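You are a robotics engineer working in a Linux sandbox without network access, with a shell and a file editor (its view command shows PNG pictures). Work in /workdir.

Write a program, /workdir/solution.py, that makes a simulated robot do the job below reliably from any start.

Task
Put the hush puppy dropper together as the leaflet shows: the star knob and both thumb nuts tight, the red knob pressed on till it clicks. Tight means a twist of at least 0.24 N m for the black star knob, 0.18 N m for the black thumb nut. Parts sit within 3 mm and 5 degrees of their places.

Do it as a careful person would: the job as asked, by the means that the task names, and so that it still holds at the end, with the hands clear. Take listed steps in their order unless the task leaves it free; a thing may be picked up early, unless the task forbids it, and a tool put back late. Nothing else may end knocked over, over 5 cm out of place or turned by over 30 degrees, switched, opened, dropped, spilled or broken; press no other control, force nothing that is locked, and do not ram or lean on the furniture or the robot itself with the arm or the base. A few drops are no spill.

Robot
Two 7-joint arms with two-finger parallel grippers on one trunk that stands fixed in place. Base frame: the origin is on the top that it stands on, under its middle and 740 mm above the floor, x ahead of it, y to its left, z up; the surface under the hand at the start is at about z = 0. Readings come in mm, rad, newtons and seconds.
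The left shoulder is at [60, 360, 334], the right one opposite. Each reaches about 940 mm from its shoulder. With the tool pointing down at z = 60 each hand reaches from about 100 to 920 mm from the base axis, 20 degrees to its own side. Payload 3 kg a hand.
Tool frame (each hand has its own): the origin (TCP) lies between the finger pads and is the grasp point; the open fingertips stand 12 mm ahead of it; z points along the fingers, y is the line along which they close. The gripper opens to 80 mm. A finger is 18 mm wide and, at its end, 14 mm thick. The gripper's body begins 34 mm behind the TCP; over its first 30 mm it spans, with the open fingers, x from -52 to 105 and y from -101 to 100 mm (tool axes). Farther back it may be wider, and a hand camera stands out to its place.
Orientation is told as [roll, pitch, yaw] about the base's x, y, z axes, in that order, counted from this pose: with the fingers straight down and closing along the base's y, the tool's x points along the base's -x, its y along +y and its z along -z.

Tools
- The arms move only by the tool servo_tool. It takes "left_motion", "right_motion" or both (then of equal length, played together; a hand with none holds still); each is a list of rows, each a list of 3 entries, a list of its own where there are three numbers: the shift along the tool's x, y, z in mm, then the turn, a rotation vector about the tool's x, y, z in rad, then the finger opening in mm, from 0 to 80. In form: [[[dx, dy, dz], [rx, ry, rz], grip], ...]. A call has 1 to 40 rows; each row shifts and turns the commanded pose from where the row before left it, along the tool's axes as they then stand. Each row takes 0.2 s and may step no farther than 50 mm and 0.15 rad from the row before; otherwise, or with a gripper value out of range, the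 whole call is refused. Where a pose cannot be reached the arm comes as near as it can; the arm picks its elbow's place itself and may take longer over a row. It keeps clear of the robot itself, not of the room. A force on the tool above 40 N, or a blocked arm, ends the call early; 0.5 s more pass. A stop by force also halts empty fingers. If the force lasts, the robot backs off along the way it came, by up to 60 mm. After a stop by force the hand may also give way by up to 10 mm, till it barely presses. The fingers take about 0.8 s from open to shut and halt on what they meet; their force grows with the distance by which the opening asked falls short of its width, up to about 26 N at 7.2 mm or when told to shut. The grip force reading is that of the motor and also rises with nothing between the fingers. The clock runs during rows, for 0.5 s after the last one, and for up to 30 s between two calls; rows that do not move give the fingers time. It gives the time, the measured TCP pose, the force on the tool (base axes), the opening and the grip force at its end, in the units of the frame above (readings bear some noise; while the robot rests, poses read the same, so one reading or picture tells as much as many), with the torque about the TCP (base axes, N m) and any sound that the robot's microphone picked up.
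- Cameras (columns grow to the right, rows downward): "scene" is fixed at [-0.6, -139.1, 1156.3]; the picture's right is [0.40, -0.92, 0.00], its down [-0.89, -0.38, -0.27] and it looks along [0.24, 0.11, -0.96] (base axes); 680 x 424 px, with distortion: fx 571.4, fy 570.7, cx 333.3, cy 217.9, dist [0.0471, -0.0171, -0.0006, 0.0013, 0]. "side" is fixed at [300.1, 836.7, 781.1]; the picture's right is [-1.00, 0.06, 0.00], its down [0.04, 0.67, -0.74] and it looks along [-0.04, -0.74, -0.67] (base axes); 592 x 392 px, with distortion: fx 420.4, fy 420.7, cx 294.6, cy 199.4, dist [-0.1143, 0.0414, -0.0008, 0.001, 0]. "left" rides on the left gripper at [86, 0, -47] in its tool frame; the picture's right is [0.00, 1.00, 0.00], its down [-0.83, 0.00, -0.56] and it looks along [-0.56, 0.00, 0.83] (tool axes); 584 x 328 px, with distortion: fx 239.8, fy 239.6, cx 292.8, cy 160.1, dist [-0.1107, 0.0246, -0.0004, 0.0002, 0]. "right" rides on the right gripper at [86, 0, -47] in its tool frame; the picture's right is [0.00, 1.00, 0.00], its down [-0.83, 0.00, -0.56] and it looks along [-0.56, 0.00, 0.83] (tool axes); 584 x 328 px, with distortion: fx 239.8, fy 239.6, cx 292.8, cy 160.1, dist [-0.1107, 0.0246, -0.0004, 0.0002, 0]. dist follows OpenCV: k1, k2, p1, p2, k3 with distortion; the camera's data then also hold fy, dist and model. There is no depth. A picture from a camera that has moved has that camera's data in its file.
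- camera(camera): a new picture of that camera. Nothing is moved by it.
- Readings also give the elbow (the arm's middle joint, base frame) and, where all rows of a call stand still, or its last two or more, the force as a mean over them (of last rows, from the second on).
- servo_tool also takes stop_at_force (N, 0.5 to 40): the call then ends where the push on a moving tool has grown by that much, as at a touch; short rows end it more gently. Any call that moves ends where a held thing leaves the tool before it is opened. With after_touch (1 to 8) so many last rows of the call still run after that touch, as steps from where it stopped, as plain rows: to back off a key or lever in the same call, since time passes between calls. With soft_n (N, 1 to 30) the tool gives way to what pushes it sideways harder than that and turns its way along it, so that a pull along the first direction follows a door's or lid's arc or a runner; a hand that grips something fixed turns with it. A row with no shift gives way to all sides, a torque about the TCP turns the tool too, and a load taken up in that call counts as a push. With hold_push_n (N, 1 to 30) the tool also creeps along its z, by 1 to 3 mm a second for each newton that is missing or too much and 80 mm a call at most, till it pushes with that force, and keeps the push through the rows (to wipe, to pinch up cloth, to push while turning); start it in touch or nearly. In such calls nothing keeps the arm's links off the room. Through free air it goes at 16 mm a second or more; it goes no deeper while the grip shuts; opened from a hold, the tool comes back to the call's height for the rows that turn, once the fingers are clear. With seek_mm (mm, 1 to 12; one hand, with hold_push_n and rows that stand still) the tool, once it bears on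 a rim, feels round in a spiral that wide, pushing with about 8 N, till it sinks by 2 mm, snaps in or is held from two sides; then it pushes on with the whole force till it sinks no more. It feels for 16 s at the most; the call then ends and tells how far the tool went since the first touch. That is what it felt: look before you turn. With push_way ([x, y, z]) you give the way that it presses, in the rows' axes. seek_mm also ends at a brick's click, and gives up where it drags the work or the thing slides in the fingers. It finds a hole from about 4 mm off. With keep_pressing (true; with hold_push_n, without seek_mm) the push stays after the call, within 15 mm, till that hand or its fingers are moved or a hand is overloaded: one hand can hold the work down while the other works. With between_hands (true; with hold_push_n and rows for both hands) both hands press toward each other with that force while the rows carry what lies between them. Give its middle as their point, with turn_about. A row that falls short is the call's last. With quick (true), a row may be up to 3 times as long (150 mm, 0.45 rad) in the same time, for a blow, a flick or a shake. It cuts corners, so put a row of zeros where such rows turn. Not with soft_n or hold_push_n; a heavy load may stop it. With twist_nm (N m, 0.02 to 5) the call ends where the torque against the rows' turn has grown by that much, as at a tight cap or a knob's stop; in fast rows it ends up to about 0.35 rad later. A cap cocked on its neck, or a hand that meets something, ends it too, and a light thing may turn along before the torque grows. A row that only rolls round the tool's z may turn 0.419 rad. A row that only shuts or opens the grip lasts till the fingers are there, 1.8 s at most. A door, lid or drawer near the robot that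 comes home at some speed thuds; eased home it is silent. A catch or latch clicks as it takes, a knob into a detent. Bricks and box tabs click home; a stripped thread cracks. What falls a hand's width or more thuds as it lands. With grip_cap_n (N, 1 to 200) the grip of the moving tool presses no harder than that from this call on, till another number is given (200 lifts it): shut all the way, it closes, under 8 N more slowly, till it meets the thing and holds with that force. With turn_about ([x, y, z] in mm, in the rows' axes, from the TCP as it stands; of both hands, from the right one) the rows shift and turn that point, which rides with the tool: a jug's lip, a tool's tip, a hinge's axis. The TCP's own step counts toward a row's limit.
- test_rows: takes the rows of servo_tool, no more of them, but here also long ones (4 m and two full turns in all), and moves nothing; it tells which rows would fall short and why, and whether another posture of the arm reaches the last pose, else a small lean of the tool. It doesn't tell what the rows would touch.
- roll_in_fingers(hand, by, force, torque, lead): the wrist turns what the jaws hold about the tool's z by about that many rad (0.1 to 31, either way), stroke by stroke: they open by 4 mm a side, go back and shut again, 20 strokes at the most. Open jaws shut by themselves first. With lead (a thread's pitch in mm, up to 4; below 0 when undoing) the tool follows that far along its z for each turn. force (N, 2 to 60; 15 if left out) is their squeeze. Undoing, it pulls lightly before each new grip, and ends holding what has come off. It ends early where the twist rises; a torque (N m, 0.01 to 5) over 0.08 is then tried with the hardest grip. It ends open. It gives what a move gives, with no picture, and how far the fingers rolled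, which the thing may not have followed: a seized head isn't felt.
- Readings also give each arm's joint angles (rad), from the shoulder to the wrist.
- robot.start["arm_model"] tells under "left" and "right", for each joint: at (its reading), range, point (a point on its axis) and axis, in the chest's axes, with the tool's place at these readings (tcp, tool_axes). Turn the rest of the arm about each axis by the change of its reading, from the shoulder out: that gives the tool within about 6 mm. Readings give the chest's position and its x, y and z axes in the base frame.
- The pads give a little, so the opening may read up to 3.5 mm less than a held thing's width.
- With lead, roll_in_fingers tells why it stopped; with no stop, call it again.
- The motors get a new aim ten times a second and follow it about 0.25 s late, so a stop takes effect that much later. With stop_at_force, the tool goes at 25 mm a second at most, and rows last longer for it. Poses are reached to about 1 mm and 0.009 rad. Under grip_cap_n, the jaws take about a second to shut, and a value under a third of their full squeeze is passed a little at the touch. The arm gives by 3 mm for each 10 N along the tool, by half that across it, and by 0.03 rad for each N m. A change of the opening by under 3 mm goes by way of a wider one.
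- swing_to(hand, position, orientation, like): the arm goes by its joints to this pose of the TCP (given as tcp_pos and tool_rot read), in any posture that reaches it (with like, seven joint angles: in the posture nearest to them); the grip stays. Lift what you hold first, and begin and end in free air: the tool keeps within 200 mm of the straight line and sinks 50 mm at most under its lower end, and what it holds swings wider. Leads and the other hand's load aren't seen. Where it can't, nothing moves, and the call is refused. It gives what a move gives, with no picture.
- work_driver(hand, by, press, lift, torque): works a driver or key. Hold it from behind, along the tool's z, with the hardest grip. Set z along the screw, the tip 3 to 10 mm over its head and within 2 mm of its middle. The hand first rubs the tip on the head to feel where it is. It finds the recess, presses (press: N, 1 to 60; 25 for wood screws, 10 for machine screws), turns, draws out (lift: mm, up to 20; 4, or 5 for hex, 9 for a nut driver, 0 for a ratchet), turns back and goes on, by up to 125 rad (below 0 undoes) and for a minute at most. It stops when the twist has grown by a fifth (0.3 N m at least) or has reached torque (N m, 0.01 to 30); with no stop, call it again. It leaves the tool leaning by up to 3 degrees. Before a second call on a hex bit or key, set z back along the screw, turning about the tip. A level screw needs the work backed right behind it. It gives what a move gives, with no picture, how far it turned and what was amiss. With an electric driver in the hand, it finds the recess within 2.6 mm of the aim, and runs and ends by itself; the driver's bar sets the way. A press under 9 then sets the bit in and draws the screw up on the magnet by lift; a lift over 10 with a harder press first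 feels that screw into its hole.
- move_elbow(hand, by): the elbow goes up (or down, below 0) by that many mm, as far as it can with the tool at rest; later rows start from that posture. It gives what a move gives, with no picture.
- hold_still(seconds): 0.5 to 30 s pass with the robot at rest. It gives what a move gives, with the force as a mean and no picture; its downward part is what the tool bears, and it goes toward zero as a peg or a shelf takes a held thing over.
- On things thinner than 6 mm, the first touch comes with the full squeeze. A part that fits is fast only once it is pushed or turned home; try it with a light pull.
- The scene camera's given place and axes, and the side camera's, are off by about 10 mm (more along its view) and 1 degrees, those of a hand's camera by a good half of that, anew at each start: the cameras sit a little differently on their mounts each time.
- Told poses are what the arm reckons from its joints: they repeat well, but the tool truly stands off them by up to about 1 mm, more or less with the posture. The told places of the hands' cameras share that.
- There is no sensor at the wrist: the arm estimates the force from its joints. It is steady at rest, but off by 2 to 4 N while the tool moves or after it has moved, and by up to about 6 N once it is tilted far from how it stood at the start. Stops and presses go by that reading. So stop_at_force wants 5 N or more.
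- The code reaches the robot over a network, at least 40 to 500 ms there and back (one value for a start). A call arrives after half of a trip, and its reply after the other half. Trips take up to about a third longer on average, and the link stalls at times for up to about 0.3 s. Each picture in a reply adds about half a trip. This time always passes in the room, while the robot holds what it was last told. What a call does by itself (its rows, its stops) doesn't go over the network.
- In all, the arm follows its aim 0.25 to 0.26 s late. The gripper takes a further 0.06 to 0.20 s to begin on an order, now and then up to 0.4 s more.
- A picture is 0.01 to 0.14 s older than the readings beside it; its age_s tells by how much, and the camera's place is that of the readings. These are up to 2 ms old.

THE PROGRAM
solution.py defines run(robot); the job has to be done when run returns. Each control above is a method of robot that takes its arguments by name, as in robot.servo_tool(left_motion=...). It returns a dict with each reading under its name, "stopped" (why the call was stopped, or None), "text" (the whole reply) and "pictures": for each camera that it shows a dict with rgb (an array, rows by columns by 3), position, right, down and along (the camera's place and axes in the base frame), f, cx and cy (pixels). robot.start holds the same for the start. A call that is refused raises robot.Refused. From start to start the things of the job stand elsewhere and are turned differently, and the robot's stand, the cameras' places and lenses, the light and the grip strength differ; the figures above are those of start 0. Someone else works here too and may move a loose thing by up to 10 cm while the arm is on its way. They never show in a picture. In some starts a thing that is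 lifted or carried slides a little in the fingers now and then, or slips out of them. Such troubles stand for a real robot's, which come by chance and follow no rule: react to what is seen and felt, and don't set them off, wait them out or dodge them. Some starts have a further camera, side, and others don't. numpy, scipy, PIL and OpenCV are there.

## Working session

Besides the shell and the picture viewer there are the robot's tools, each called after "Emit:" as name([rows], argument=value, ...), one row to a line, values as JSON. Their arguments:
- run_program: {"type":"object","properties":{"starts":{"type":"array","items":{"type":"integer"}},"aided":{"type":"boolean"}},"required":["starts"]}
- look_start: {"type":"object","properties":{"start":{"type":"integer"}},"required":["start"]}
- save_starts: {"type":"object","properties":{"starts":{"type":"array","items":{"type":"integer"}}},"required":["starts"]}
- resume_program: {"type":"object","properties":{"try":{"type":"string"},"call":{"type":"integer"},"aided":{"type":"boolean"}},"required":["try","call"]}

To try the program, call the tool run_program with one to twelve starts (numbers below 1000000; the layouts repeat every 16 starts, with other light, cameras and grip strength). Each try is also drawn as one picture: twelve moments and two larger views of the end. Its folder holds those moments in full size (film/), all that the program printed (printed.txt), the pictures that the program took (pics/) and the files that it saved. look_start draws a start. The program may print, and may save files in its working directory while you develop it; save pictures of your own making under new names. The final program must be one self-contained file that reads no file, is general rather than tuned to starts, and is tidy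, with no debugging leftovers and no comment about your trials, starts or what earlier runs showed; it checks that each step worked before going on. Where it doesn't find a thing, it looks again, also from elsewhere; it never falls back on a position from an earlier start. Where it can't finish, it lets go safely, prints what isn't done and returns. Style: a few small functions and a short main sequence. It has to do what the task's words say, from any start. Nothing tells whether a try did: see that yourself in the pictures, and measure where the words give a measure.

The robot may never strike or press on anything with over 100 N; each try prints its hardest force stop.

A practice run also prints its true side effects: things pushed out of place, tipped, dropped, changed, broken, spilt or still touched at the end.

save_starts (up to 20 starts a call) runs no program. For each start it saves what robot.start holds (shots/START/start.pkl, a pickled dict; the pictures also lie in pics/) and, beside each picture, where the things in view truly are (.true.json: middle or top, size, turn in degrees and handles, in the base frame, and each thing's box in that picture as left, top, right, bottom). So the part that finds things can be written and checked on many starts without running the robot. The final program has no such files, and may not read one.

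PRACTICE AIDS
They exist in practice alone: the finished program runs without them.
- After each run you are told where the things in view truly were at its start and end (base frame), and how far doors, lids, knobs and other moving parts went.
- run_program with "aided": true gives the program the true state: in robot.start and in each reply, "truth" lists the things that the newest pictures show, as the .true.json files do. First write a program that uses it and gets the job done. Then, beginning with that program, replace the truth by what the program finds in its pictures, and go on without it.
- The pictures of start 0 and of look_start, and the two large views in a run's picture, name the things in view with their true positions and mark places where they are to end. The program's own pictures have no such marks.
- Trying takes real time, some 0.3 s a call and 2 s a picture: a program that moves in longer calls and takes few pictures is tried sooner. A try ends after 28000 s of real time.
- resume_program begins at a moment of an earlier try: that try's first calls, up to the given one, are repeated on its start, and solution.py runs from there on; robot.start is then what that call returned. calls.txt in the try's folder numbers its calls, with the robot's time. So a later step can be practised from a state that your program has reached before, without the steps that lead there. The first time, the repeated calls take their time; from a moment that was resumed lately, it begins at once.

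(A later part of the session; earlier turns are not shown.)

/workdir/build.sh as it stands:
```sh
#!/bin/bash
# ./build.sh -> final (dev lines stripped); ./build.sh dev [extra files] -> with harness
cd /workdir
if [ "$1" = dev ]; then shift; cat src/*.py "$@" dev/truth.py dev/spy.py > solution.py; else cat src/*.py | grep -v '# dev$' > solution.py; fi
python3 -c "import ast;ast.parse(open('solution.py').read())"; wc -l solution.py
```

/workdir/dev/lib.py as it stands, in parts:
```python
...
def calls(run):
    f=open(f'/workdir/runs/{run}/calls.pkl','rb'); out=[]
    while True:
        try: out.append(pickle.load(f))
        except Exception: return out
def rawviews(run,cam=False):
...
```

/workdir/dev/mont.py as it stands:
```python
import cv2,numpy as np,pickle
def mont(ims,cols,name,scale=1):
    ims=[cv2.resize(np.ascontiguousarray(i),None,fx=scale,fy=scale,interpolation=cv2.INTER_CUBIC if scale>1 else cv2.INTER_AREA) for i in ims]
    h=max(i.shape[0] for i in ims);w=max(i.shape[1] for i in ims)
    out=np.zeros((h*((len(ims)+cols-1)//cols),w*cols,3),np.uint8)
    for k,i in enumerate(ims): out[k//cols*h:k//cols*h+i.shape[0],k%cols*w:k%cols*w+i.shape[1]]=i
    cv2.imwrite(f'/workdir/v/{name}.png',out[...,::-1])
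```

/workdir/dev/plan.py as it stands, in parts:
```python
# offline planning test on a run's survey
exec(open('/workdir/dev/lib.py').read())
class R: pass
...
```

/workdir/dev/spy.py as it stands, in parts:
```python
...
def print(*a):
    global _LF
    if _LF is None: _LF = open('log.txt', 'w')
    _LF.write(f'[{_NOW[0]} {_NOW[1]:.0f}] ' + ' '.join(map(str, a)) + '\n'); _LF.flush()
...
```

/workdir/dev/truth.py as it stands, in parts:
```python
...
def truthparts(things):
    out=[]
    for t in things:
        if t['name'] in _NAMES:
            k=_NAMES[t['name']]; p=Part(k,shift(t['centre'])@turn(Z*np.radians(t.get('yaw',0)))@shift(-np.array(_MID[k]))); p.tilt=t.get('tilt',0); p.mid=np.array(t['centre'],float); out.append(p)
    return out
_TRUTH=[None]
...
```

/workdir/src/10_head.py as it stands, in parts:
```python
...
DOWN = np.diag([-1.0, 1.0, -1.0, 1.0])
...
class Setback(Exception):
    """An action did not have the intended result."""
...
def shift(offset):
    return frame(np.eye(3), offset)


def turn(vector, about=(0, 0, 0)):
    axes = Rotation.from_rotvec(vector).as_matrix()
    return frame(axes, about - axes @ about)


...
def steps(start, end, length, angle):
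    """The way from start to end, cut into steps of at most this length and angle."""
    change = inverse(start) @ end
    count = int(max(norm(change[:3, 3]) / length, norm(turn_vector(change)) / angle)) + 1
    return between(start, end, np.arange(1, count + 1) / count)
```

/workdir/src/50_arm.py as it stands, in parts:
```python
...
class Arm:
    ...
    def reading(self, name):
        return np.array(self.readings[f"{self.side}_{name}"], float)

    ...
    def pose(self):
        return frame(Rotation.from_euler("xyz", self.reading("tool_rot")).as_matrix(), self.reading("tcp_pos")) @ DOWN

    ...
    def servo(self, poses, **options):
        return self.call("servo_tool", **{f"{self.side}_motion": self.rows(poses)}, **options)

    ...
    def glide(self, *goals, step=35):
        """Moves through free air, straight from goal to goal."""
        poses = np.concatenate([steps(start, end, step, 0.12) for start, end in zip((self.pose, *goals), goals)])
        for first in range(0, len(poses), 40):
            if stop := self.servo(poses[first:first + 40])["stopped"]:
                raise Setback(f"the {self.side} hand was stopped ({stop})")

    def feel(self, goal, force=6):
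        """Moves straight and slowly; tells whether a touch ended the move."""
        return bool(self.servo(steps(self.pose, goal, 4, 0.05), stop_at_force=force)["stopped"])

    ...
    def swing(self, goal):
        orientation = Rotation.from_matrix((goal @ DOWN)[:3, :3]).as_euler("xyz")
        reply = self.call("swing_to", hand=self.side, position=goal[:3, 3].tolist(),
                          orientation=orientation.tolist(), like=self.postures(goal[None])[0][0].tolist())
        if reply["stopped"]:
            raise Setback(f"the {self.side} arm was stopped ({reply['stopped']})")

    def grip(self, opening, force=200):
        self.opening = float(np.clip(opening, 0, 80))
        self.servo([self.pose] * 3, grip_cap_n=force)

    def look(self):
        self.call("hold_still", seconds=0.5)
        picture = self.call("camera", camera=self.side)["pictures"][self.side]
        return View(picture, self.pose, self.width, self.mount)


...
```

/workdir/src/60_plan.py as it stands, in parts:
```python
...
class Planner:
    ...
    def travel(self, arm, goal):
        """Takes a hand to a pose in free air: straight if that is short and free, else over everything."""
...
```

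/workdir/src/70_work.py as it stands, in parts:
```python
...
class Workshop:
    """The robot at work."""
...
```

View /workdir/v/a.png

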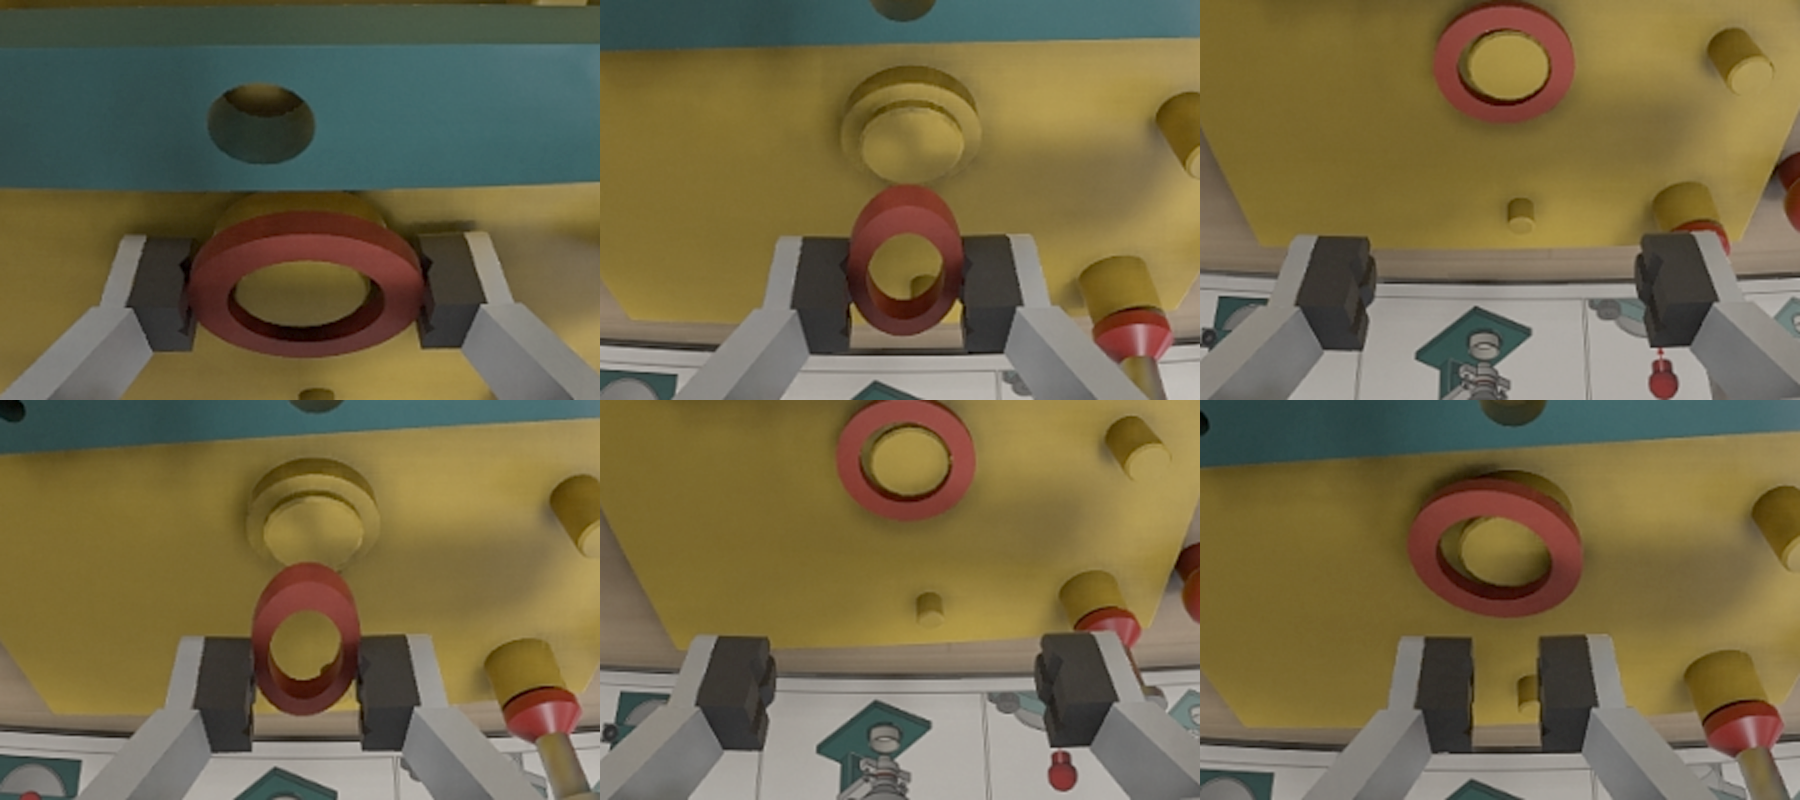

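```bash
cd /workdir && cat > dev/x_ring.py <<'E'

def run(robot):
    w = Workshop(robot); arm = w.arms[1]
    def ring(): return next(p for p in truthparts(_TRUTH[0]) if p.kind=='ring')
    def state(s): print(s, 'w', arm.width, 'f', arm.reading('grasp_force'), 'tcp', arm.pose[:3,3], 'rel', ring().mid-arm.pose[:3,3], ring().tilt)
    w.travel(arm, shift((360,-60,200))@DOWN); arm.look(); c0 = ring().mid
    for z, opening, force in ((29.5,42,200),(29.5,36,200),(30.5,44,200),(29.5,0,4),(28.5,42,200),(31.5,40,200)):
        arm.look(); c = ring().mid; print('try', z, opening, force, c)
        tool = shift((*c[:2],z))@DOWN; arm.opening=58.
        arm.glide(shift(20*Z)@tool); arm.feel(shift(5*Z)@tool); arm.feel(tool)
        arm.grip(opening, force); state(' gripped')
        try:
            arm.glide(shift(10*Z)@tool, step=2); arm.glide(shift(40*Z)@tool, step=10); arm.look(); state(' lifted')
            arm.swing(shift((0,-100,200))@tool@turn(Z)); arm.swing(shift(60*Z)@tool); arm.glide(shift((*c0[:2],z+10))@DOWN); arm.look(); state(' carried')
            arm.feel(shift((*c0[:2],z+5))@DOWN)
            for o in (40,43,45,47):
                if o>arm.width: arm.grip(o); arm.look(); state('  open %d'%o)
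        except Setback as e: state(' lost')
        arm.grip(58); arm.glide(shift(80*Z)@tool)
E
./build.sh dev dev/x_ring.py
```

```text
1376 solution.py
```

Emit:
run_program(starts=[13], aided=true)

```text
start 13: the program ran to its end; ended at 146 s after 134 calls; force stops 0; side effects: none; picture: runs/011_start13/film.png
truly, at the start (base frame, mm): dropper stand middle [368.0, 169.0, 59.0], turned -93.0 degrees; white drip cup middle [330.0, -283.0, 13.0], turned -173.0 degrees; hopper arm middle [362.0, 319.0, 30.0], turned 81.0 degrees; white nozzle middle [184.0, 207.0, 28.0], turned -149.0 degrees; red sealing ring middle [360.0, -80.0, 19.0], turned -90.0 degrees; batter hopper middle [337.0, 503.0, 60.0], turned -82.0 degrees; valve plunger middle [445.0, 0.0, 72.0], turned -90.0 degrees; valve spring middle [231.0, -173.0, 24.0], turned 177.0 degrees; teal bridge middle [310.0, -85.0, 21.0], turned -90.0 degrees; black star knob middle [279.0, 65.0, 16.0], turned -54.0 degrees; black thumb nut middle [333.0, 38.0, 15.0], turned -15.0 degrees; black thumb nut middle [166.0, -120.0, 7.0], turned 109.0 degrees; red lift knob middle [432.0, 61.0, 19.0], turned -62.0 degrees; dropper leaflet middle [614.0, -77.0, 133.0], turned -91.0 degrees; yellow parts board middle [354.0, 393.0, 4.0], turned -95.0 degrees; yellow peg board middle [350.0, -85.0, 14.0], turned -90.0 degrees
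truly, at the end (base frame, mm): dropper stand middle [368.0, 169.0, 59.0], turned -93.0 degrees; white drip cup middle [330.0, -283.0, 13.0], turned -173.0 degrees; hopper arm middle [362.0, 319.0, 30.0], turned 81.0 degrees; white nozzle middle [184.0, 207.0, 28.0], turned -149.0 degrees; red sealing ring middle [354.0, -49.0, 18.0], turned -69.0 degrees; batter hopper middle [337.0, 503.0, 60.0], turned -82.0 degrees; valve plunger middle [445.0, 11.0, 72.0], turned -90.0 degrees; valve spring middle [231.0, -162.0, 24.0], turned 177.0 degrees; teal bridge middle [310.0, -74.0, 21.0], turned -90.0 degrees; black star knob middle [279.0, 65.0, 16.0], turned -52.0 degrees; black thumb nut middle [333.0, 49.0, 15.0], turned -14.0 degrees; black thumb nut middle [166.0, -120.0, 7.0], turned 109.0 degrees; red lift knob middle [433.0, 62.0, 19.0], turned -63.0 degrees; yellow peg board middle [350.0, -73.0, 14.0], turned -90.0 degrees; dropper leaflet middle [614.0, -77.0, 133.0], turned -91.0 degrees; yellow t-shirt middle [311.0, 758.0, 41.0], its own corners (two of the hem, then the upper outer ends) [[231.0, 770.0, 6.0], [315.0, 785.0, 5.0], [332.0, 657.0, 5.0], [257.0, 834.0, 6.0]], the middle of its top edge [394.0, 689.0, 6.0], 16% lying open
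```

```bash
cd /workdir && cat runs/011_start13/log.txt | cut -c1-150
```

```text
[7 7] try 29.5 42 200 [360. -80.  19.]
[11 13]  gripped w 46.2 f 19.7 tcp [360.2 -79.7  29.2] rel [ -0.2  -0.3 -10.2] 0
[12 14] STOP servo_tool stopped in row 4 (right hand): the held thing left the tool; the commanded pose is now the measured one
[12 14]  lost w 52.9 f 0.1 tcp [360.4 -79.9  32.6] rel [ -0.4  -0.1 -13.6] 0
[16 18] try 29.5 36 200 [360. -80.  19.]
[20 23]  gripped w 45.9 f 32.5 tcp [359.7 -80.5  29.2] rel [ 0.3  0.5 -9.2] 3
[24 28]  lifted w 36.4 f 1.9 tcp [360.7 -80.4  69.4] rel [  0.3   0.4 -10.4] 4
[29 34]  carried w 36.4 f 1.4 tcp [360.2 -79.8  39.8] rel [ -0.2  -0.2 -10.8] 4
[33 37]   open 40 w 39.8 f 1.1 tcp [360.2 -80.4  34.2] rel [ -0.2   3.4 -13.2] 6
[36 40]   open 43 w 42.8 f 0.0 tcp [360.2 -80.3  34.2] rel [ -0.2   3.3 -14.2] 9
[39 43]   open 45 w 44.8 f 0.1 tcp [360.2 -80.3  34.1] rel [ -0.2   3.3 -14.1] 9
[42 45]   open 47 w 46.8 f 0.1 tcp [360.2 -80.4  34.1] rel [ -0.2   3.4 -14.1] 9
[46 49] try 30.5 44 200 [360. -77.  20.]
[50 55]  gripped w 44.0 f 0.4 tcp [359.5 -76.4  30.5] rel [ -2.5   1.4 -10.5] 21
[54 59]  lifted w 44.0 f 0.1 tcp [359.6 -77.1  70.6] rel [ -2.6   2.1 -50.6] 15
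[59 65]  carried w 44.0 f 0.1 tcp [359.9 -80.2  40.3] rel [ -2.9   5.2 -20.3] 15
[63 68]   open 45 w 44.8 f 0.0 tcp [360.1 -80.1  35.4] rel [ -3.1   5.1 -15.4] 15
[66 71]   open 47 w 46.8 f 0.0 tcp [360.1 -80.1  35.3] rel [ -3.1   5.1 -15.3] 15
[70 75] try 29.5 0 4 [357. -75.  20.]
[74 83]  gripped w 28.0 f 3.4 tcp [356.5 -75.7  29.5] rel [  1.5   8.7 -10.5] 21
[75 84] STOP servo_tool stopped in row 4 (right hand): the held thing left the tool; the commanded pose is now the measured one
[75 84]  lost w 18.2 f 0.1 tcp [358.1 -75.3  34.4] rel [ -3.1  13.3 -15.4] 20
[79 88] try 28.5 42 200 [355. -59.  18.]
[82 92] STOP servo_tool stopped in row 2 (right hand): the force on the tool changed by as much as was asked; the commanded pose now lies on the row's
[83 93]  gripped w 41.7 f 0.0 tcp [355.1 -59.1  32.2] rel [ -1.1   2.1 -14.2] 19
[87 97]  lifted w 41.7 f 0.2 tcp [354.6 -58.5  68. ] rel [ -0.6   1.5 -50. ] 19
[92 103]  carried w 41.7 f 0.1 tcp [361.  -80.   39.4] rel [ -7.   23.  -21.4] 19
[96 107]   open 43 w 42.8 f 0.1 tcp [360.1 -80.3  33.5] rel [ -6.1  23.3 -15.5] 19
[99 110]   open 45 w 44.8 f 0.0 tcp [360.1 -80.4  33.4] rel [ -6.1  23.4 -15.4] 19
[102 113]   open 47 w 46.8 f 0.0 tcp [360.1 -80.4  33.4] rel [ -6.1  23.4 -15.4] 19
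[106 117] try 31.5 40 200 [354. -57.  18.]
[110 122]  gripped w 39.8 f 0.5 tcp [354.6 -57.3  32.4] rel [ -0.6   8.3 -14.4] 19
[114 126]  lifted w 39.8 f 0.0 tcp [354.2 -56.7  71.9] rel [ -0.2   7.7 -53.9] 19
[119 132]  carried w 39.8 f 0.1 tcp [359.8 -80.2  41.9] rel [ -5.8  31.2 -23.9] 19
[120 134] STOP servo_tool stopped in row 2 (right hand): the force on the tool changed by as much as was asked; the commanded pose now lies on the row
[123 136]   open 40 w 39.8 f 0.2 tcp [360.2 -79.8  38.4] rel [ -6.2  30.8 -19.4] 18
[126 139]   open 43 w 42.8 f 0.0 tcp [359.7 -80.   38.4] rel [ -5.7  31.  -20.4] 19
[129 141]   open 45 w 44.8 f 0.1 tcp [359.7 -80.   38.4] rel [ -5.7  31.  -20.4] 19
[132 144]   open 47 w 46.8 f 0.0 tcp [359.7 -80.1  38.3] rel [ -5.7  31.1 -20.3] 19
[134 146] END wall 171 cpu 1 MB 121
```

```bash
cd /workdir && python3 - <<'E'
exec(open('dev/lib.py').read())
V=rawviews('011_start13')
ims=[]
for v in V[2:14]:
    im=cv2.resize(v.rgb[108:328,162:422],None,fx=1.6,fy=1.6,interpolation=cv2.INTER_CUBIC); im=(255*(im/255)**.7).astype(np.uint8); cv2.putText(im,f'{v.call} w{v.opening} z{v.tool[2,3]:.1f}',(5,20),0,.6,(255,0,255),2); ims.append(im)
mont(ims,4,'a',1)
C=calls('011_start13')
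for n,k,r in C[11:14]: print(n,{a:(b if 'motion' not in a else [x[2] for x in b]) for a,b in k.items()},r['time_s'],r['right_gripper_width'],r['right_ft_force'])
E
```

```text
servo_tool {'right_motion': [42.0, 42.0, 42.0], 'grip_cap_n': 200} 13.1 46.2 [-0.9, -1.1, -1.9]
servo_tool {'right_motion': [42.0, 42.0, 42.0, 42.0, 42.0, 42.0]} 14.3 52.9 [-1.2, -1.0, -1.7]
servo_tool {'right_motion': [58.0, 58.0, 58.0], 'grip_cap_n': 200} 15.8 58.0 [-1.2, -0.8, -1.1]
```

View /workdir/v/a.png

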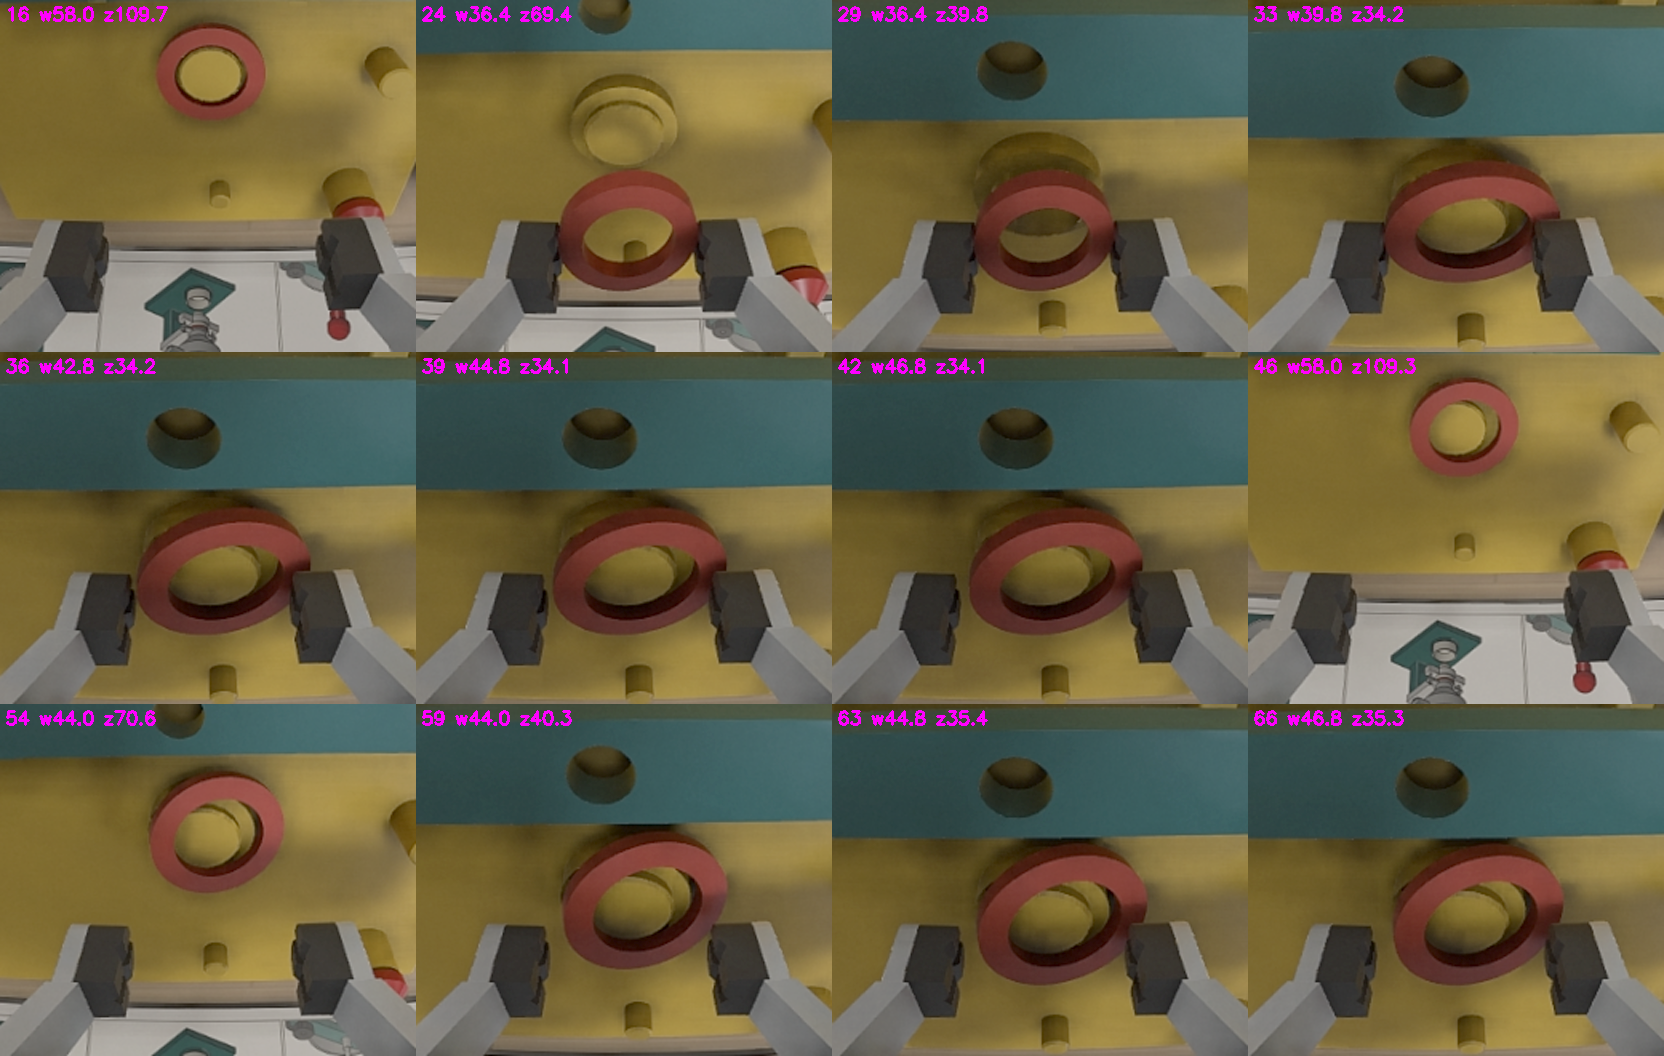

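```bash
cd /workdir && cat > dev/x_ring.py <<'E'

def run(robot):
    import os
    w = Workshop(robot); arm = w.arms[1]; start=int(os.getcwd().split('start')[-1]) if 'start' in os.getcwd() else 0
    def thing(k='ring'): return next(p for p in truthparts(_TRUTH[0]) if p.kind==k)
    def state(s): print(s, 'w', arm.width, 'f', arm.reading('grasp_force'), 'tcp', arm.pose[:3,3], 'rel', thing().mid-arm.pose[:3,3], thing().tilt)
    w.travel(arm, shift((300,-100,250))@DOWN); arm.look(); c0 = thing().mid; n0=thing('nozzle').mid+16.5*Z; print(c0,n0)
    for i,opening in enumerate((44,44,45,45,43,43,40,40) if start==2 else (36,36,38,38,33,33,36,36)):
        arm.look(); c = thing().mid; print('try', opening, c, thing().tilt)
        if thing().tilt>6: break
        tool = shift(c+(10.5 if i%2 else 8)*Z)@DOWN; arm.opening=58.
        arm.glide(shift(25*Z)@tool); arm.feel(shift(5*Z)@tool); arm.feel(tool)
        arm.grip(opening); state(' gripped')
        try:
            arm.glide(shift(18*Z)@tool, step=2); arm.glide(shift(40*Z)@tool, step=10); arm.look(); state(' lifted')
            rel=thing().mid-arm.pose[:3,3]
            if rel[2]<-20: raise Setback('no')
            goal=shift((c0 if i%2 else thing('nozzle').mid+16.5*Z)-rel[2]*Z)@DOWN
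            arm.glide(shift(150*Z)@tool); arm.swing(shift((0,-100,200))@tool@turn(Z)); arm.swing(shift(100*Z)@goal); arm.glide(shift(30*Z)@goal); arm.glide(shift(20*Z)@goal,step=3); arm.look(); state(' carried')
            arm.feel(shift(((2 if i%2 else 10) if opening>41 else (5 if i%2 else 15))*Z)@goal); arm.look(); state(' down')
        except Setback as e: state(' lost')
        arm.grip(60); arm.look(); state(' open'); arm.glide(shift(80*Z)@arm.pose)
E
./build.sh dev dev/x_ring.py
```

```text
1379 solution.py
```

Emit:
run_program(starts=[2,18], aided=true)

```text
start 2: the program ran to its end; ended at 136 s after 106 calls; force stops 0; side effects: none; picture: runs/012_start2/film.png
truly, at the start (base frame, mm): dropper stand middle [353.0, 197.0, 59.0], turned -92.0 degrees; white drip cup middle [100.0, 21.0, 13.0], turned -44.0 degrees; hopper arm middle [350.0, 353.0, 30.0], turned 77.0 degrees; white nozzle middle [242.0, -128.0, 36.0], turned 171.0 degrees; red sealing ring middle [360.0, -30.0, 19.0], turned -90.0 degrees; batter hopper middle [380.0, 556.0, 60.0], turned -27.0 degrees; valve plunger middle [445.0, 50.0, 72.0], turned -90.0 degrees; valve spring middle [399.0, -130.0, 24.0], turned -115.0 degrees; teal bridge middle [310.0, -35.0, 21.0], turned -90.0 degrees; black star knob middle [302.0, -224.0, 14.0], turned -174.0 degrees; black thumb nut middle [184.0, 156.0, 7.0], turned 52.0 degrees; black thumb nut middle [234.0, -214.0, 7.0], turned -111.0 degrees; red lift knob middle [462.0, -241.0, 19.0], turned 105.0 degrees; dropper leaflet middle [609.0, -48.0, 133.0], turned -87.0 degrees; blue napkin middle [480.0, -392.0, 25.0], its own corners [[474.0, -430.0, 5.0], [546.0, -447.0, 11.0], [532.0, -431.0, 34.0],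 [450.0, -332.0, 5.0]], 23% lying open; white linen tray middle [400.0, -412.0, 13.0], turned 0.0 degrees
truly, at the end (base frame, mm): dropper stand middle [353.0, 197.0, 59.0], turned -92.0 degrees; white drip cup middle [100.0, 21.0, 13.0], turned -44.0 degrees; hopper arm middle [350.0, 353.0, 30.0], turned 77.0 degrees; white nozzle middle [241.0, -128.0, 36.0], turned 167.0 degrees; red sealing ring middle [241.0, -128.0, 53.0], turned -103.0 degrees; batter hopper middle [380.0, 556.0, 60.0], turned -27.0 degrees; valve plunger middle [445.0, 50.0, 72.0], turned -90.0 degrees; valve spring middle [399.0, -130.0, 24.0], turned -115.0 degrees; teal bridge middle [310.0, -35.0, 21.0], turned -90.0 degrees; black star knob middle [302.0, -224.0, 14.0], turned -174.0 degrees; black thumb nut middle [184.0, 156.0, 7.0], turned 52.0 degrees; black thumb nut middle [234.0, -214.0, 7.0], turned -111.0 degrees; red lift knob middle [462.0, -241.0, 19.0], turned 105.0 degrees; yellow peg board middle [350.0, -35.0, 14.0], turned -90.0 degrees; red napkin middle [296.0, -389.0, 26.0], its own corners [[309.0, -397.0, 14.0], [371.0, -443.0, 14.0], [275.0, -377.0, 43.0], [189.0, -328.0, 1.0]], 30% lying open; white linen tray middle [400.0, -412.0, 13.0], turned 0.0 degrees

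start 18: the program ran to its end; ended at 110 s after 93 calls; force stops 0; side effects: none; picture: runs/012_start18/film.png
truly, at the start (base frame, mm): dropper stand middle [353.0, 196.0, 59.0], turned -92.0 degrees; white drip cup middle [100.0, 21.0, 13.0], turned -44.0 degrees; hopper arm middle [351.0, 353.0, 30.0], turned 77.0 degrees; white nozzle middle [242.0, -128.0, 36.0], turned 171.0 degrees; red sealing ring middle [360.0, -30.0, 19.0], turned -90.0 degrees; batter hopper middle [380.0, 556.0, 60.0], turned -27.0 degrees; valve plunger middle [445.0, 50.0, 72.0], turned -90.0 degrees; valve spring middle [399.0, -130.0, 24.0], turned -115.0 degrees; teal bridge middle [310.0, -35.0, 21.0], turned -90.0 degrees; black star knob middle [302.0, -224.0, 14.0], turned -174.0 degrees; black thumb nut middle [184.0, 156.0, 7.0], turned 52.0 degrees; black thumb nut middle [234.0, -215.0, 7.0], turned -111.0 degrees; red lift knob middle [462.0, -241.0, 19.0], turned 105.0 degrees; dropper leaflet middle [609.0, -48.0, 133.0], turned -87.0 degrees; blue napkin middle [480.0, -393.0, 25.0], its own corners [[474.0, -431.0, 5.0], [546.0, -448.0, 11.0], [532.0, -432.0, 34.0], [450.0, -332.0, 5.0]], 23% lying open; yellow peg board middle [350.0, -35.0, 14.0], turned -90.0 degrees
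truly, at the end (base frame, mm): dropper stand middle [353.0, 196.0, 59.0], turned -92.0 degrees; white drip cup middle [100.0, 21.0, 13.0], turned -44.0 degrees; hopper arm middle [351.0, 353.0, 30.0], turned 77.0 degrees; white nozzle middle [242.0, -117.0, 36.0], turned 167.0 degrees; red sealing ring middle [364.0, -26.0, 19.0], turned -105.0 degrees; batter hopper middle [380.0, 556.0, 60.0], turned -27.0 degrees; valve plunger middle [454.0, 47.0, 72.0], turned -95.0 degrees; valve spring middle [397.0, -130.0, 24.0], turned -118.0 degrees; teal bridge middle [313.0, -28.0, 21.0], turned -93.0 degrees; black star knob middle [302.0, -224.0, 14.0], turned -174.0 degrees; black thumb nut middle [184.0, 156.0, 7.0], turned 52.0 degrees; black thumb nut middle [234.0, -215.0, 7.0], turned -111.0 degrees; red lift knob middle [462.0, -241.0, 19.0], turned 105.0 degrees; yellow peg board middle [354.0, -32.0, 14.0], turned -93.0 degrees; dropper leaflet middle [609.0, -48.0, 133.0], turned -87.0 degrees; yellow t-shirt middle [311.0, 808.0, 41.0], its own corners (two of the hem, then the upper outer ends) [[231.0, 820.0, 6.0], [315.0, 835.0, 5.0], [332.0, 707.0, 5.0], [257.0, 884.0, 6.0]], the middle of its top edge [394.0, 739.0, 6.0], 16% lying open
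```

```bash
cd /workdir && cat runs/012_start2/log.txt runs/012_start18/log.txt | cut -c1-130
```

```text
[5 7] [360. -30.  19.] [ 242.  -128.    52.5]
[7 9] try 44 [360. -30.  19.] 0
[11 16]  gripped w 46.7 f 6.0 tcp [359.9 -29.7  26.9] rel [ 0.1 -0.3 -7.9] 0
[12 18] STOP servo_tool stopped in row 7 (right hand): the held thing left the tool; the commanded pose is now the measured one
[12 18]  lost w 44.1 f 0.0 tcp [360.1 -30.5  36.5] rel [ -0.1   0.5 -17.5] 0
[15 20]  open w 60.0 f 0.0 tcp [360.2 -30.5  36.6] rel [ -0.2   0.5 -17.6] 0
[18 23] try 44 [360. -30.  19.] 0
[22 29]  gripped w 46.5 f 5.2 tcp [360.2 -29.9  29.2] rel [-0.2 -0.1 -9.2] 3
[23 31] STOP servo_tool stopped in row 6 (right hand): the held thing left the tool; the commanded pose is now the measured one
[23 31]  lost w 44.1 f 0.0 tcp [360.1 -30.1  36. ] rel [ -0.1   0.1 -17. ] 0
[26 34]  open w 60.0 f 0.2 tcp [360.  -30.1  36.2] rel [  0.    0.1 -17.2] 0
[29 36] try 45 [360. -30.  19.] 0
[33 43]  gripped w 46.7 f 3.4 tcp [359.9 -30.4  27.2] rel [ 0.1  0.4 -7.2] 3
[34 45] STOP servo_tool stopped in row 9 (right hand): the held thing left the tool; the commanded pose is now the measured one
[34 45]  lost w 45.2 f 0.0 tcp [360.2 -29.9  43.2] rel [ -0.2  -0.1 -24.2] 0
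[37 48]  open w 60.2 f 0.1 tcp [360.2 -29.9  43.2] rel [ -0.2  -0.1 -24.2] 0
[40 51] try 45 [360. -30.  19.] 0
[44 57]  gripped w 46.7 f 3.6 tcp [360.1 -29.5  29.6] rel [ -0.1  -0.5 -10.6] 1
[45 59] STOP servo_tool stopped in row 6 (right hand): the held thing left the tool; the commanded pose is now the measured one
[45 59]  lost w 44.6 f 0.0 tcp [359.8 -29.8  36.9] rel [  0.2  -0.2 -17.9] 0
[48 61]  open w 59.7 f 0.0 tcp [359.8 -29.8  36.9] rel [  0.2  -0.2 -17.9] 0
[51 64] try 43 [360. -30.  19.] 0
[55 70]  gripped w 46.5 f 8.0 tcp [359.7 -30.   26.5] rel [ 0.3  0.  -7.5] 1
[59 76]  lifted w 43.1 f 0.8 tcp [359.9 -29.5  67.2] rel [  0.1  -0.5 -12.2] 2
[66 86]  carried w 43.1 f 0.9 tcp [ 241.8 -128.6   84.9] rel [  0.2   0.6 -11.9] 2
[69 88]  down w 46.4 f 7.9 tcp [ 242.3 -127.8   74.3] rel [ -0.3  -0.2 -12.3] 1
[72 91]  open w 60.2 f 0.0 tcp [ 242.7 -127.6   74.3] rel [  0.3   0.6 -21.3] 0
[75 94] try 43 [ 243. -127.   53.] 0
[79 100]  gripped w 46.4 f 9.1 tcp [ 242.6 -126.4   62.8] rel [ 0.4 -0.6 -9.8] 0
[80 103] STOP servo_tool stopped in row 10 (right hand): the held thing left the tool; the commanded pose is now the measured one
[80 103]  lost w 42.6 f 0.0 tcp [ 243.2 -127.7   78.1] rel [ -2.2   0.7 -25.1] 0
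[83 106]  open w 60.4 f 0.0 tcp [ 243.2 -127.7   78. ] rel [ -2.2   0.7 -25. ] 0
[86 108] try 40 [ 241. -127.   53.] 0
[90 115]  gripped w 45.4 f 13.6 tcp [ 241.  -126.9   60.6] rel [ 1.  -0.1 -7.6] 0
[91 117] STOP servo_tool stopped in row 10 (right hand): the held thing left the tool; the commanded pose is now the measured one
[91 117]  lost w 40.1 f 1.4 tcp [ 240.5 -126.5   76.1] rel [ 0.5  0.5 -9.1] 2
[94 120]  open w 60.0 f 0.1 tcp [ 240.6 -126.5   76. ] rel [  0.4  -1.5 -23. ] 0
[97 123] try 40 [ 241. -128.   53.] 0
[101 129]  gripped w 45.0 f 12.5 tcp [ 240.8 -128.1   63.6] rel [  0.2   0.1 -10.6] 0
[102 132] STOP servo_tool stopped in row 9 (right hand): the held thing left the tool; the commanded pose is now the measured one
[102 132]  lost w 40.1 f 1.2 tcp [ 240.5 -128.4   78.8] rel [  0.5   0.4 -11.8] 0
[105 135]  open w 60.0 f 0.0 tcp [ 240.4 -128.4   78.8] rel [  0.6   0.4 -25.8] 0
[106 136] END wall 153 cpu 0 MB 121
[5 6] [360. -30.  19.] [ 242.  -128.    52.5]
[7 7] try 36 [360. -30.  19.] 0
[11 14]  gripped w 46.0 f 29.0 tcp [359.6 -29.5  27. ] rel [ 0.4  0.5 -7. ] 1
[12 16] STOP servo_tool stopped in row 9 (right hand): the held thing left the tool; the commanded pose is now the measured one
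[12 16]  lost w 35.1 f 2.6 tcp [360.4 -29.6  43.3] rel [  0.6   0.6 -10.3] 1
[15 18]  open w 60.4 f 0.0 tcp [360.6 -29.4  43.4] rel [  0.4   0.4 -24.4] 0
[18 21] try 36 [361. -29.  19.] 0
[22 27]  gripped w 45.9 f 27.2 tcp [361.1 -29.3  29.8] rel [ -0.1   0.3 -10.8] 1
[23 29] STOP servo_tool stopped in row 8 (right hand): the held thing left the tool; the commanded pose is now the measured one
[23 29]  lost w 36.4 f 0.9 tcp [361.4 -28.1  43.8] rel [ -0.4   0.1 -24.8] 0
[26 32]  open w 60.3 f 0.0 tcp [361.3 -28.1  43.7] rel [ -0.3   0.1 -24.7] 0
[29 34] try 38 [361. -28.  19.] 0
[33 40]  gripped w 45.8 f 29.1 tcp [360.5 -27.8  26.3] rel [ 0.5 -0.2 -7.3] 1
[34 42] STOP servo_tool stopped in row 6 (right hand): the held thing left the tool; the commanded pose is now the measured one
[34 42]  lost w 37.8 f 0.1 tcp [361.8 -27.9  35.2] rel [  0.2  -0.1 -16.2] 0
[37 44]  open w 59.8 f 0.1 tcp [361.7 -27.9  35.3] rel [  0.3  -0.1 -16.3] 0
[40 47] try 38 [362. -28.  19.] 0
[44 53]  gripped w 45.8 f 28.6 tcp [362.2 -27.4  29.4] rel [-0.2  0.4 -9.4] 5
[45 54] STOP servo_tool stopped in row 4 (right hand): the held thing left the tool; the commanded pose is now the measured one
[45 54]  lost w 36.4 f 2.2 tcp [362.1 -28.6  32.8] rel [ -0.1   0.6 -10.8] 5
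[48 57]  open w 60.4 f 0.0 tcp [362.1 -28.5  32.8] rel [ -0.1   0.5 -13.8] 0
[51 59] try 33 [362. -28.  19.] 0
[55 65]  gripped w 45.8 f 29.3 tcp [361.6 -28.5  27.1] rel [ 0.4 -0.5 -8.1] 1
[56 67] STOP servo_tool stopped in row 9 (right hand): the held thing left the tool; the commanded pose is now the measured one
[56 67]  lost w 32.7 f 0.0 tcp [362.3 -27.1  44.6] rel [ -1.3   0.1 -23.6] 7
[59 70]  open w 59.7 f 0.0 tcp [362.3 -27.1  44.5] rel [ -1.3   0.1 -25.5] 0
[62 72] try 33 [361. -27.  19.] 0
[66 78]  gripped w 45.0 f 28.8 tcp [361.1 -26.8  30.1] rel [ -0.1  -0.2 -11.1] 1
[67 81] STOP servo_tool stopped in row 9 (right hand): the held thing left the tool; the commanded pose is now the measured one
[67 81]  lost w 32.5 f 0.1 tcp [362.3 -26.2  47.8] rel [  1.7  -0.8 -28.8] 0
[70 83]  open w 59.5 f 0.0 tcp [362.4 -26.4  46.9] rel [  1.6  -0.6 -27.9] 0
[73 86] try 36 [364. -27.  19.] 0
[77 92]  gripped w 44.9 f 24.0 tcp [364.3 -26.8  27.2] rel [-0.3 -0.2 -8.2] 1
[78 93] STOP servo_tool stopped in row 7 (right hand): the held thing left the tool; the commanded pose is now the measured one
[78 93]  lost w 35.5 f 0.5 tcp [364.1 -25.7  39. ] rel [ -0.1  -0.3 -13. ] 1
[81 96]  open w 59.8 f 0.1 tcp [364.2 -25.7  38.9] rel [ -0.2  -0.3 -19.9] 0
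[84 99] try 36 [364. -26.  19.] 0
[88 105]  gripped w 44.7 f 23.7 tcp [364.6 -25.6  29. ] rel [ -0.6  -0.4 -10. ] 0
[89 106] STOP servo_tool stopped in row 6 (right hand): the held thing left the tool; the commanded pose is now the measured one
[89 106]  lost w 34.4 f 2.2 tcp [364.2 -25.8  35.9] rel [ -0.2  -0.2 -12.9] 1
[92 109]  open w 60.3 f 0.0 tcp [364.2 -25.8  35.9] rel [ -0.2  -0.2 -16.9] 0
[93 110] END wall 128 cpu 0 MB 121
```

```bash
cd /workdir && cat > dev/x_ring.py <<'E'

def run(robot):
    import os
    w = Workshop(robot); arm = w.arms[1]; start=int(os.getcwd().split('start')[-1]) if 'start' in os.getcwd() else 0
    def thing(k='ring'): return next(p for p in truthparts(_TRUTH[0]) if p.kind==k)
    def state(s): print(s, 'w', arm.width, 'f', arm.reading('grasp_force'), 'tcp', arm.pose[:3,3], 'rel', thing().mid-arm.pose[:3,3], thing().tilt)
    w.travel(arm, shift((300,-100,250))@DOWN); arm.look(); c0 = thing().mid; n0=thing('nozzle').mid+16.5*Z; print(c0,n0)
    for i in range(7):
        arm.look(); c = thing().mid; print('try', c, thing().tilt, thing('bridge').mid)
        if thing().tilt>6: break
        wall = start==2
        if wall:
            tool = shift(c+(0,18,12))@DOWN; arm.opening=21.
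            arm.glide(shift(25*Z)@tool); arm.feel(shift(6*Z)@tool); arm.servo(steps(arm.pose, shift(-3*Z)@tool, 1, 1), stop_at_force=5); state(' touch')
        else:
            tool = shift(c+3.5*Z)@DOWN; arm.opening=58.
            arm.glide(shift(25*Z)@tool); arm.feel(shift(5*Z)@tool); arm.feel(tool)
        arm.grip(0 if wall or i%2==0 else 42); state(' gripped')
        try:
            try: arm.glide(shift(40*Z)@tool, step=10 if i<4 else 3)
            except Setback: arm.glide(shift(40*Z)@tool, step=10)
            arm.look(); state(' lifted')
            rel=thing().mid-arm.pose[:3,3]
            if rel[2]<-20: raise Setback('no')
            last = i==6
            goal=shift((thing('bridge').mid+(50,5,-2) if not last else thing('nozzle').mid+16.5*Z)-rel)@DOWN
            arm.glide(shift(150*Z)@tool); arm.swing(shift(100*Z)@goal); arm.glide(shift(30*Z)@goal); arm.glide(shift(20*Z)@goal,step=3); state(' carried')
            arm.feel(shift(((11 if last else 0) if wall else (15 if last else 4))*Z)@goal); arm.look(); state(' down')
        except Setback as e: state(' lost')
        arm.grip(21 if wall else 60); arm.look(); state(' open'); arm.glide(shift(80*Z)@arm.pose)
E
./build.sh dev dev/x_ring.py
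```

```text
1387 solution.py
```

Emit:
run_program(starts=[2,18], aided=true)

```text
start 2: the program ran to its end; ended at 171 s after 139 calls; force stops 0; side effects: none; picture: runs/013_start2/film.png
truly, at the start (base frame, mm): dropper stand middle [353.0, 197.0, 59.0], turned -92.0 degrees; white drip cup middle [100.0, 21.0, 13.0], turned -44.0 degrees; hopper arm middle [350.0, 353.0, 30.0], turned 77.0 degrees; white nozzle middle [242.0, -128.0, 36.0], turned 171.0 degrees; red sealing ring middle [360.0, -30.0, 19.0], turned -90.0 degrees; batter hopper middle [380.0, 556.0, 60.0], turned -27.0 degrees; valve plunger middle [445.0, 50.0, 72.0], turned -90.0 degrees; valve spring middle [399.0, -130.0, 24.0], turned -115.0 degrees; teal bridge middle [310.0, -35.0, 21.0], turned -90.0 degrees; black star knob middle [302.0, -224.0, 14.0], turned -174.0 degrees; black thumb nut middle [184.0, 156.0, 7.0], turned 52.0 degrees; black thumb nut middle [234.0, -214.0, 7.0], turned -111.0 degrees; red lift knob middle [462.0, -241.0, 19.0], turned 105.0 degrees; dropper leaflet middle [609.0, -48.0, 133.0], turned -87.0 degrees; blue napkin middle [480.0, -392.0, 25.0], its own corners [[474.0, -430.0, 5.0], [546.0, -447.0, 11.0], [532.0, -431.0, 34.0], [450.0, -332.0, 5.0]], 23% lying open; white linen tray middle [400.0, -412.0, 13.0], turned 0.0 degrees
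truly, at the end (base frame, mm): dropper stand middle [353.0, 197.0, 59.0], turned -92.0 degrees; white drip cup middle [100.0, 21.0, 13.0], turned -44.0 degrees; hopper arm middle [350.0, 353.0, 30.0], turned 77.0 degrees; white nozzle middle [243.0, -126.0, 36.0], turned 171.0 degrees; red sealing ring middle [362.0, -28.0, 19.0], turned -83.0 degrees; batter hopper middle [380.0, 556.0, 60.0], turned -27.0 degrees; valve plunger middle [446.0, 52.0, 72.0], turned -90.0 degrees; valve spring middle [400.0, -128.0, 24.0], turned -115.0 degrees; teal bridge middle [311.0, -33.0, 21.0], turned -90.0 degrees; black star knob middle [302.0, -224.0, 14.0], turned -174.0 degrees; black thumb nut middle [184.0, 156.0, 7.0], turned 52.0 degrees; black thumb nut middle [234.0, -214.0, 7.0], turned -111.0 degrees; red lift knob middle [462.0, -241.0, 19.0], turned 105.0 degrees; yellow peg board middle [351.0, -33.0, 14.0], turned -90.0 degrees; dropper leaflet middle [609.0, -48.0, 133.0], turned -87.0 degrees; yellow t-shirt middle [311.0, 808.0, 41.0], its own corners (two of the hem, then the upper outer ends) [[230.0, 820.0, 6.0], [315.0, 835.0, 5.0], [332.0, 708.0, 5.0], [257.0, 884.0, 6.0]], the middle of its top edge [394.0, 740.0, 6.0], 16% lying open

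start 18: the program ran to its end; ended at 141 s after 127 calls; force stops 0; side effects: drop nozzle on the floor; picture: runs/013_start18/film.png
truly, at the start (base frame, mm): dropper stand middle [353.0, 196.0, 59.0], turned -92.0 degrees; white drip cup middle [100.0, 21.0, 13.0], turned -44.0 degrees; hopper arm middle [351.0, 353.0, 30.0], turned 77.0 degrees; white nozzle middle [242.0, -128.0, 36.0], turned 171.0 degrees; red sealing ring middle [360.0, -30.0, 19.0], turned -90.0 degrees; batter hopper middle [380.0, 556.0, 60.0], turned -27.0 degrees; valve plunger middle [445.0, 50.0, 72.0], turned -90.0 degrees; valve spring middle [399.0, -130.0, 24.0], turned -115.0 degrees; teal bridge middle [310.0, -35.0, 21.0], turned -90.0 degrees; black star knob middle [302.0, -224.0, 14.0], turned -174.0 degrees; black thumb nut middle [184.0, 156.0, 7.0], turned 52.0 degrees; black thumb nut middle [234.0, -215.0, 7.0], turned -111.0 degrees; red lift knob middle [462.0, -241.0, 19.0], turned 105.0 degrees; dropper leaflet middle [609.0, -48.0, 133.0], turned -87.0 degrees; blue napkin middle [480.0, -393.0, 25.0], its own corners [[474.0, -431.0, 5.0], [546.0, -448.0, 11.0], [532.0, -432.0, 34.0], [450.0, -332.0, 5.0]], 23% lying open; yellow peg board middle [350.0, -35.0, 14.0], turned -90.0 degrees
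truly, at the end (base frame, mm): dropper stand middle [353.0, 196.0, 59.0], turned -92.0 degrees; white drip cup middle [100.0, 21.0, 13.0], turned -44.0 degrees; hopper arm middle [351.0, 353.0, 30.0], turned 77.0 degrees; white nozzle middle [-216.0, -236.0, -720.0], turned 146.0 degrees; red sealing ring middle [249.0, -124.0, 35.0], turned -107.0 degrees; batter hopper middle [380.0, 556.0, 60.0], turned -27.0 degrees; valve plunger middle [332.0, -30.0, 76.0], turned -77.0 degrees; valve spring middle [233.0, -159.0, 38.0], turned 153.0 degrees; teal bridge middle [191.0, -127.0, 37.0], turned -97.0 degrees; black star knob middle [302.0, -222.0, 16.0], turned -174.0 degrees; black thumb nut middle [184.0, 156.0, 7.0], turned 52.0 degrees; black thumb nut middle [234.0, -215.0, 7.0], turned -111.0 degrees; red lift knob middle [462.0, -241.0, 19.0], turned 105.0 degrees; yellow peg board middle [240.0, -130.0, 31.0], turned -88.0 degrees; red napkin middle [296.0, -390.0, 26.0], its own corners [[309.0, -397.0, 14.0], [371.0, -443.0, 14.0], [275.0, -378.0, 43.0], [189.0, -328.0, 1.0]], 30% lying open; white linen tray middle [400.0, -412.0, 13.0], turned 0.0 degrees
```

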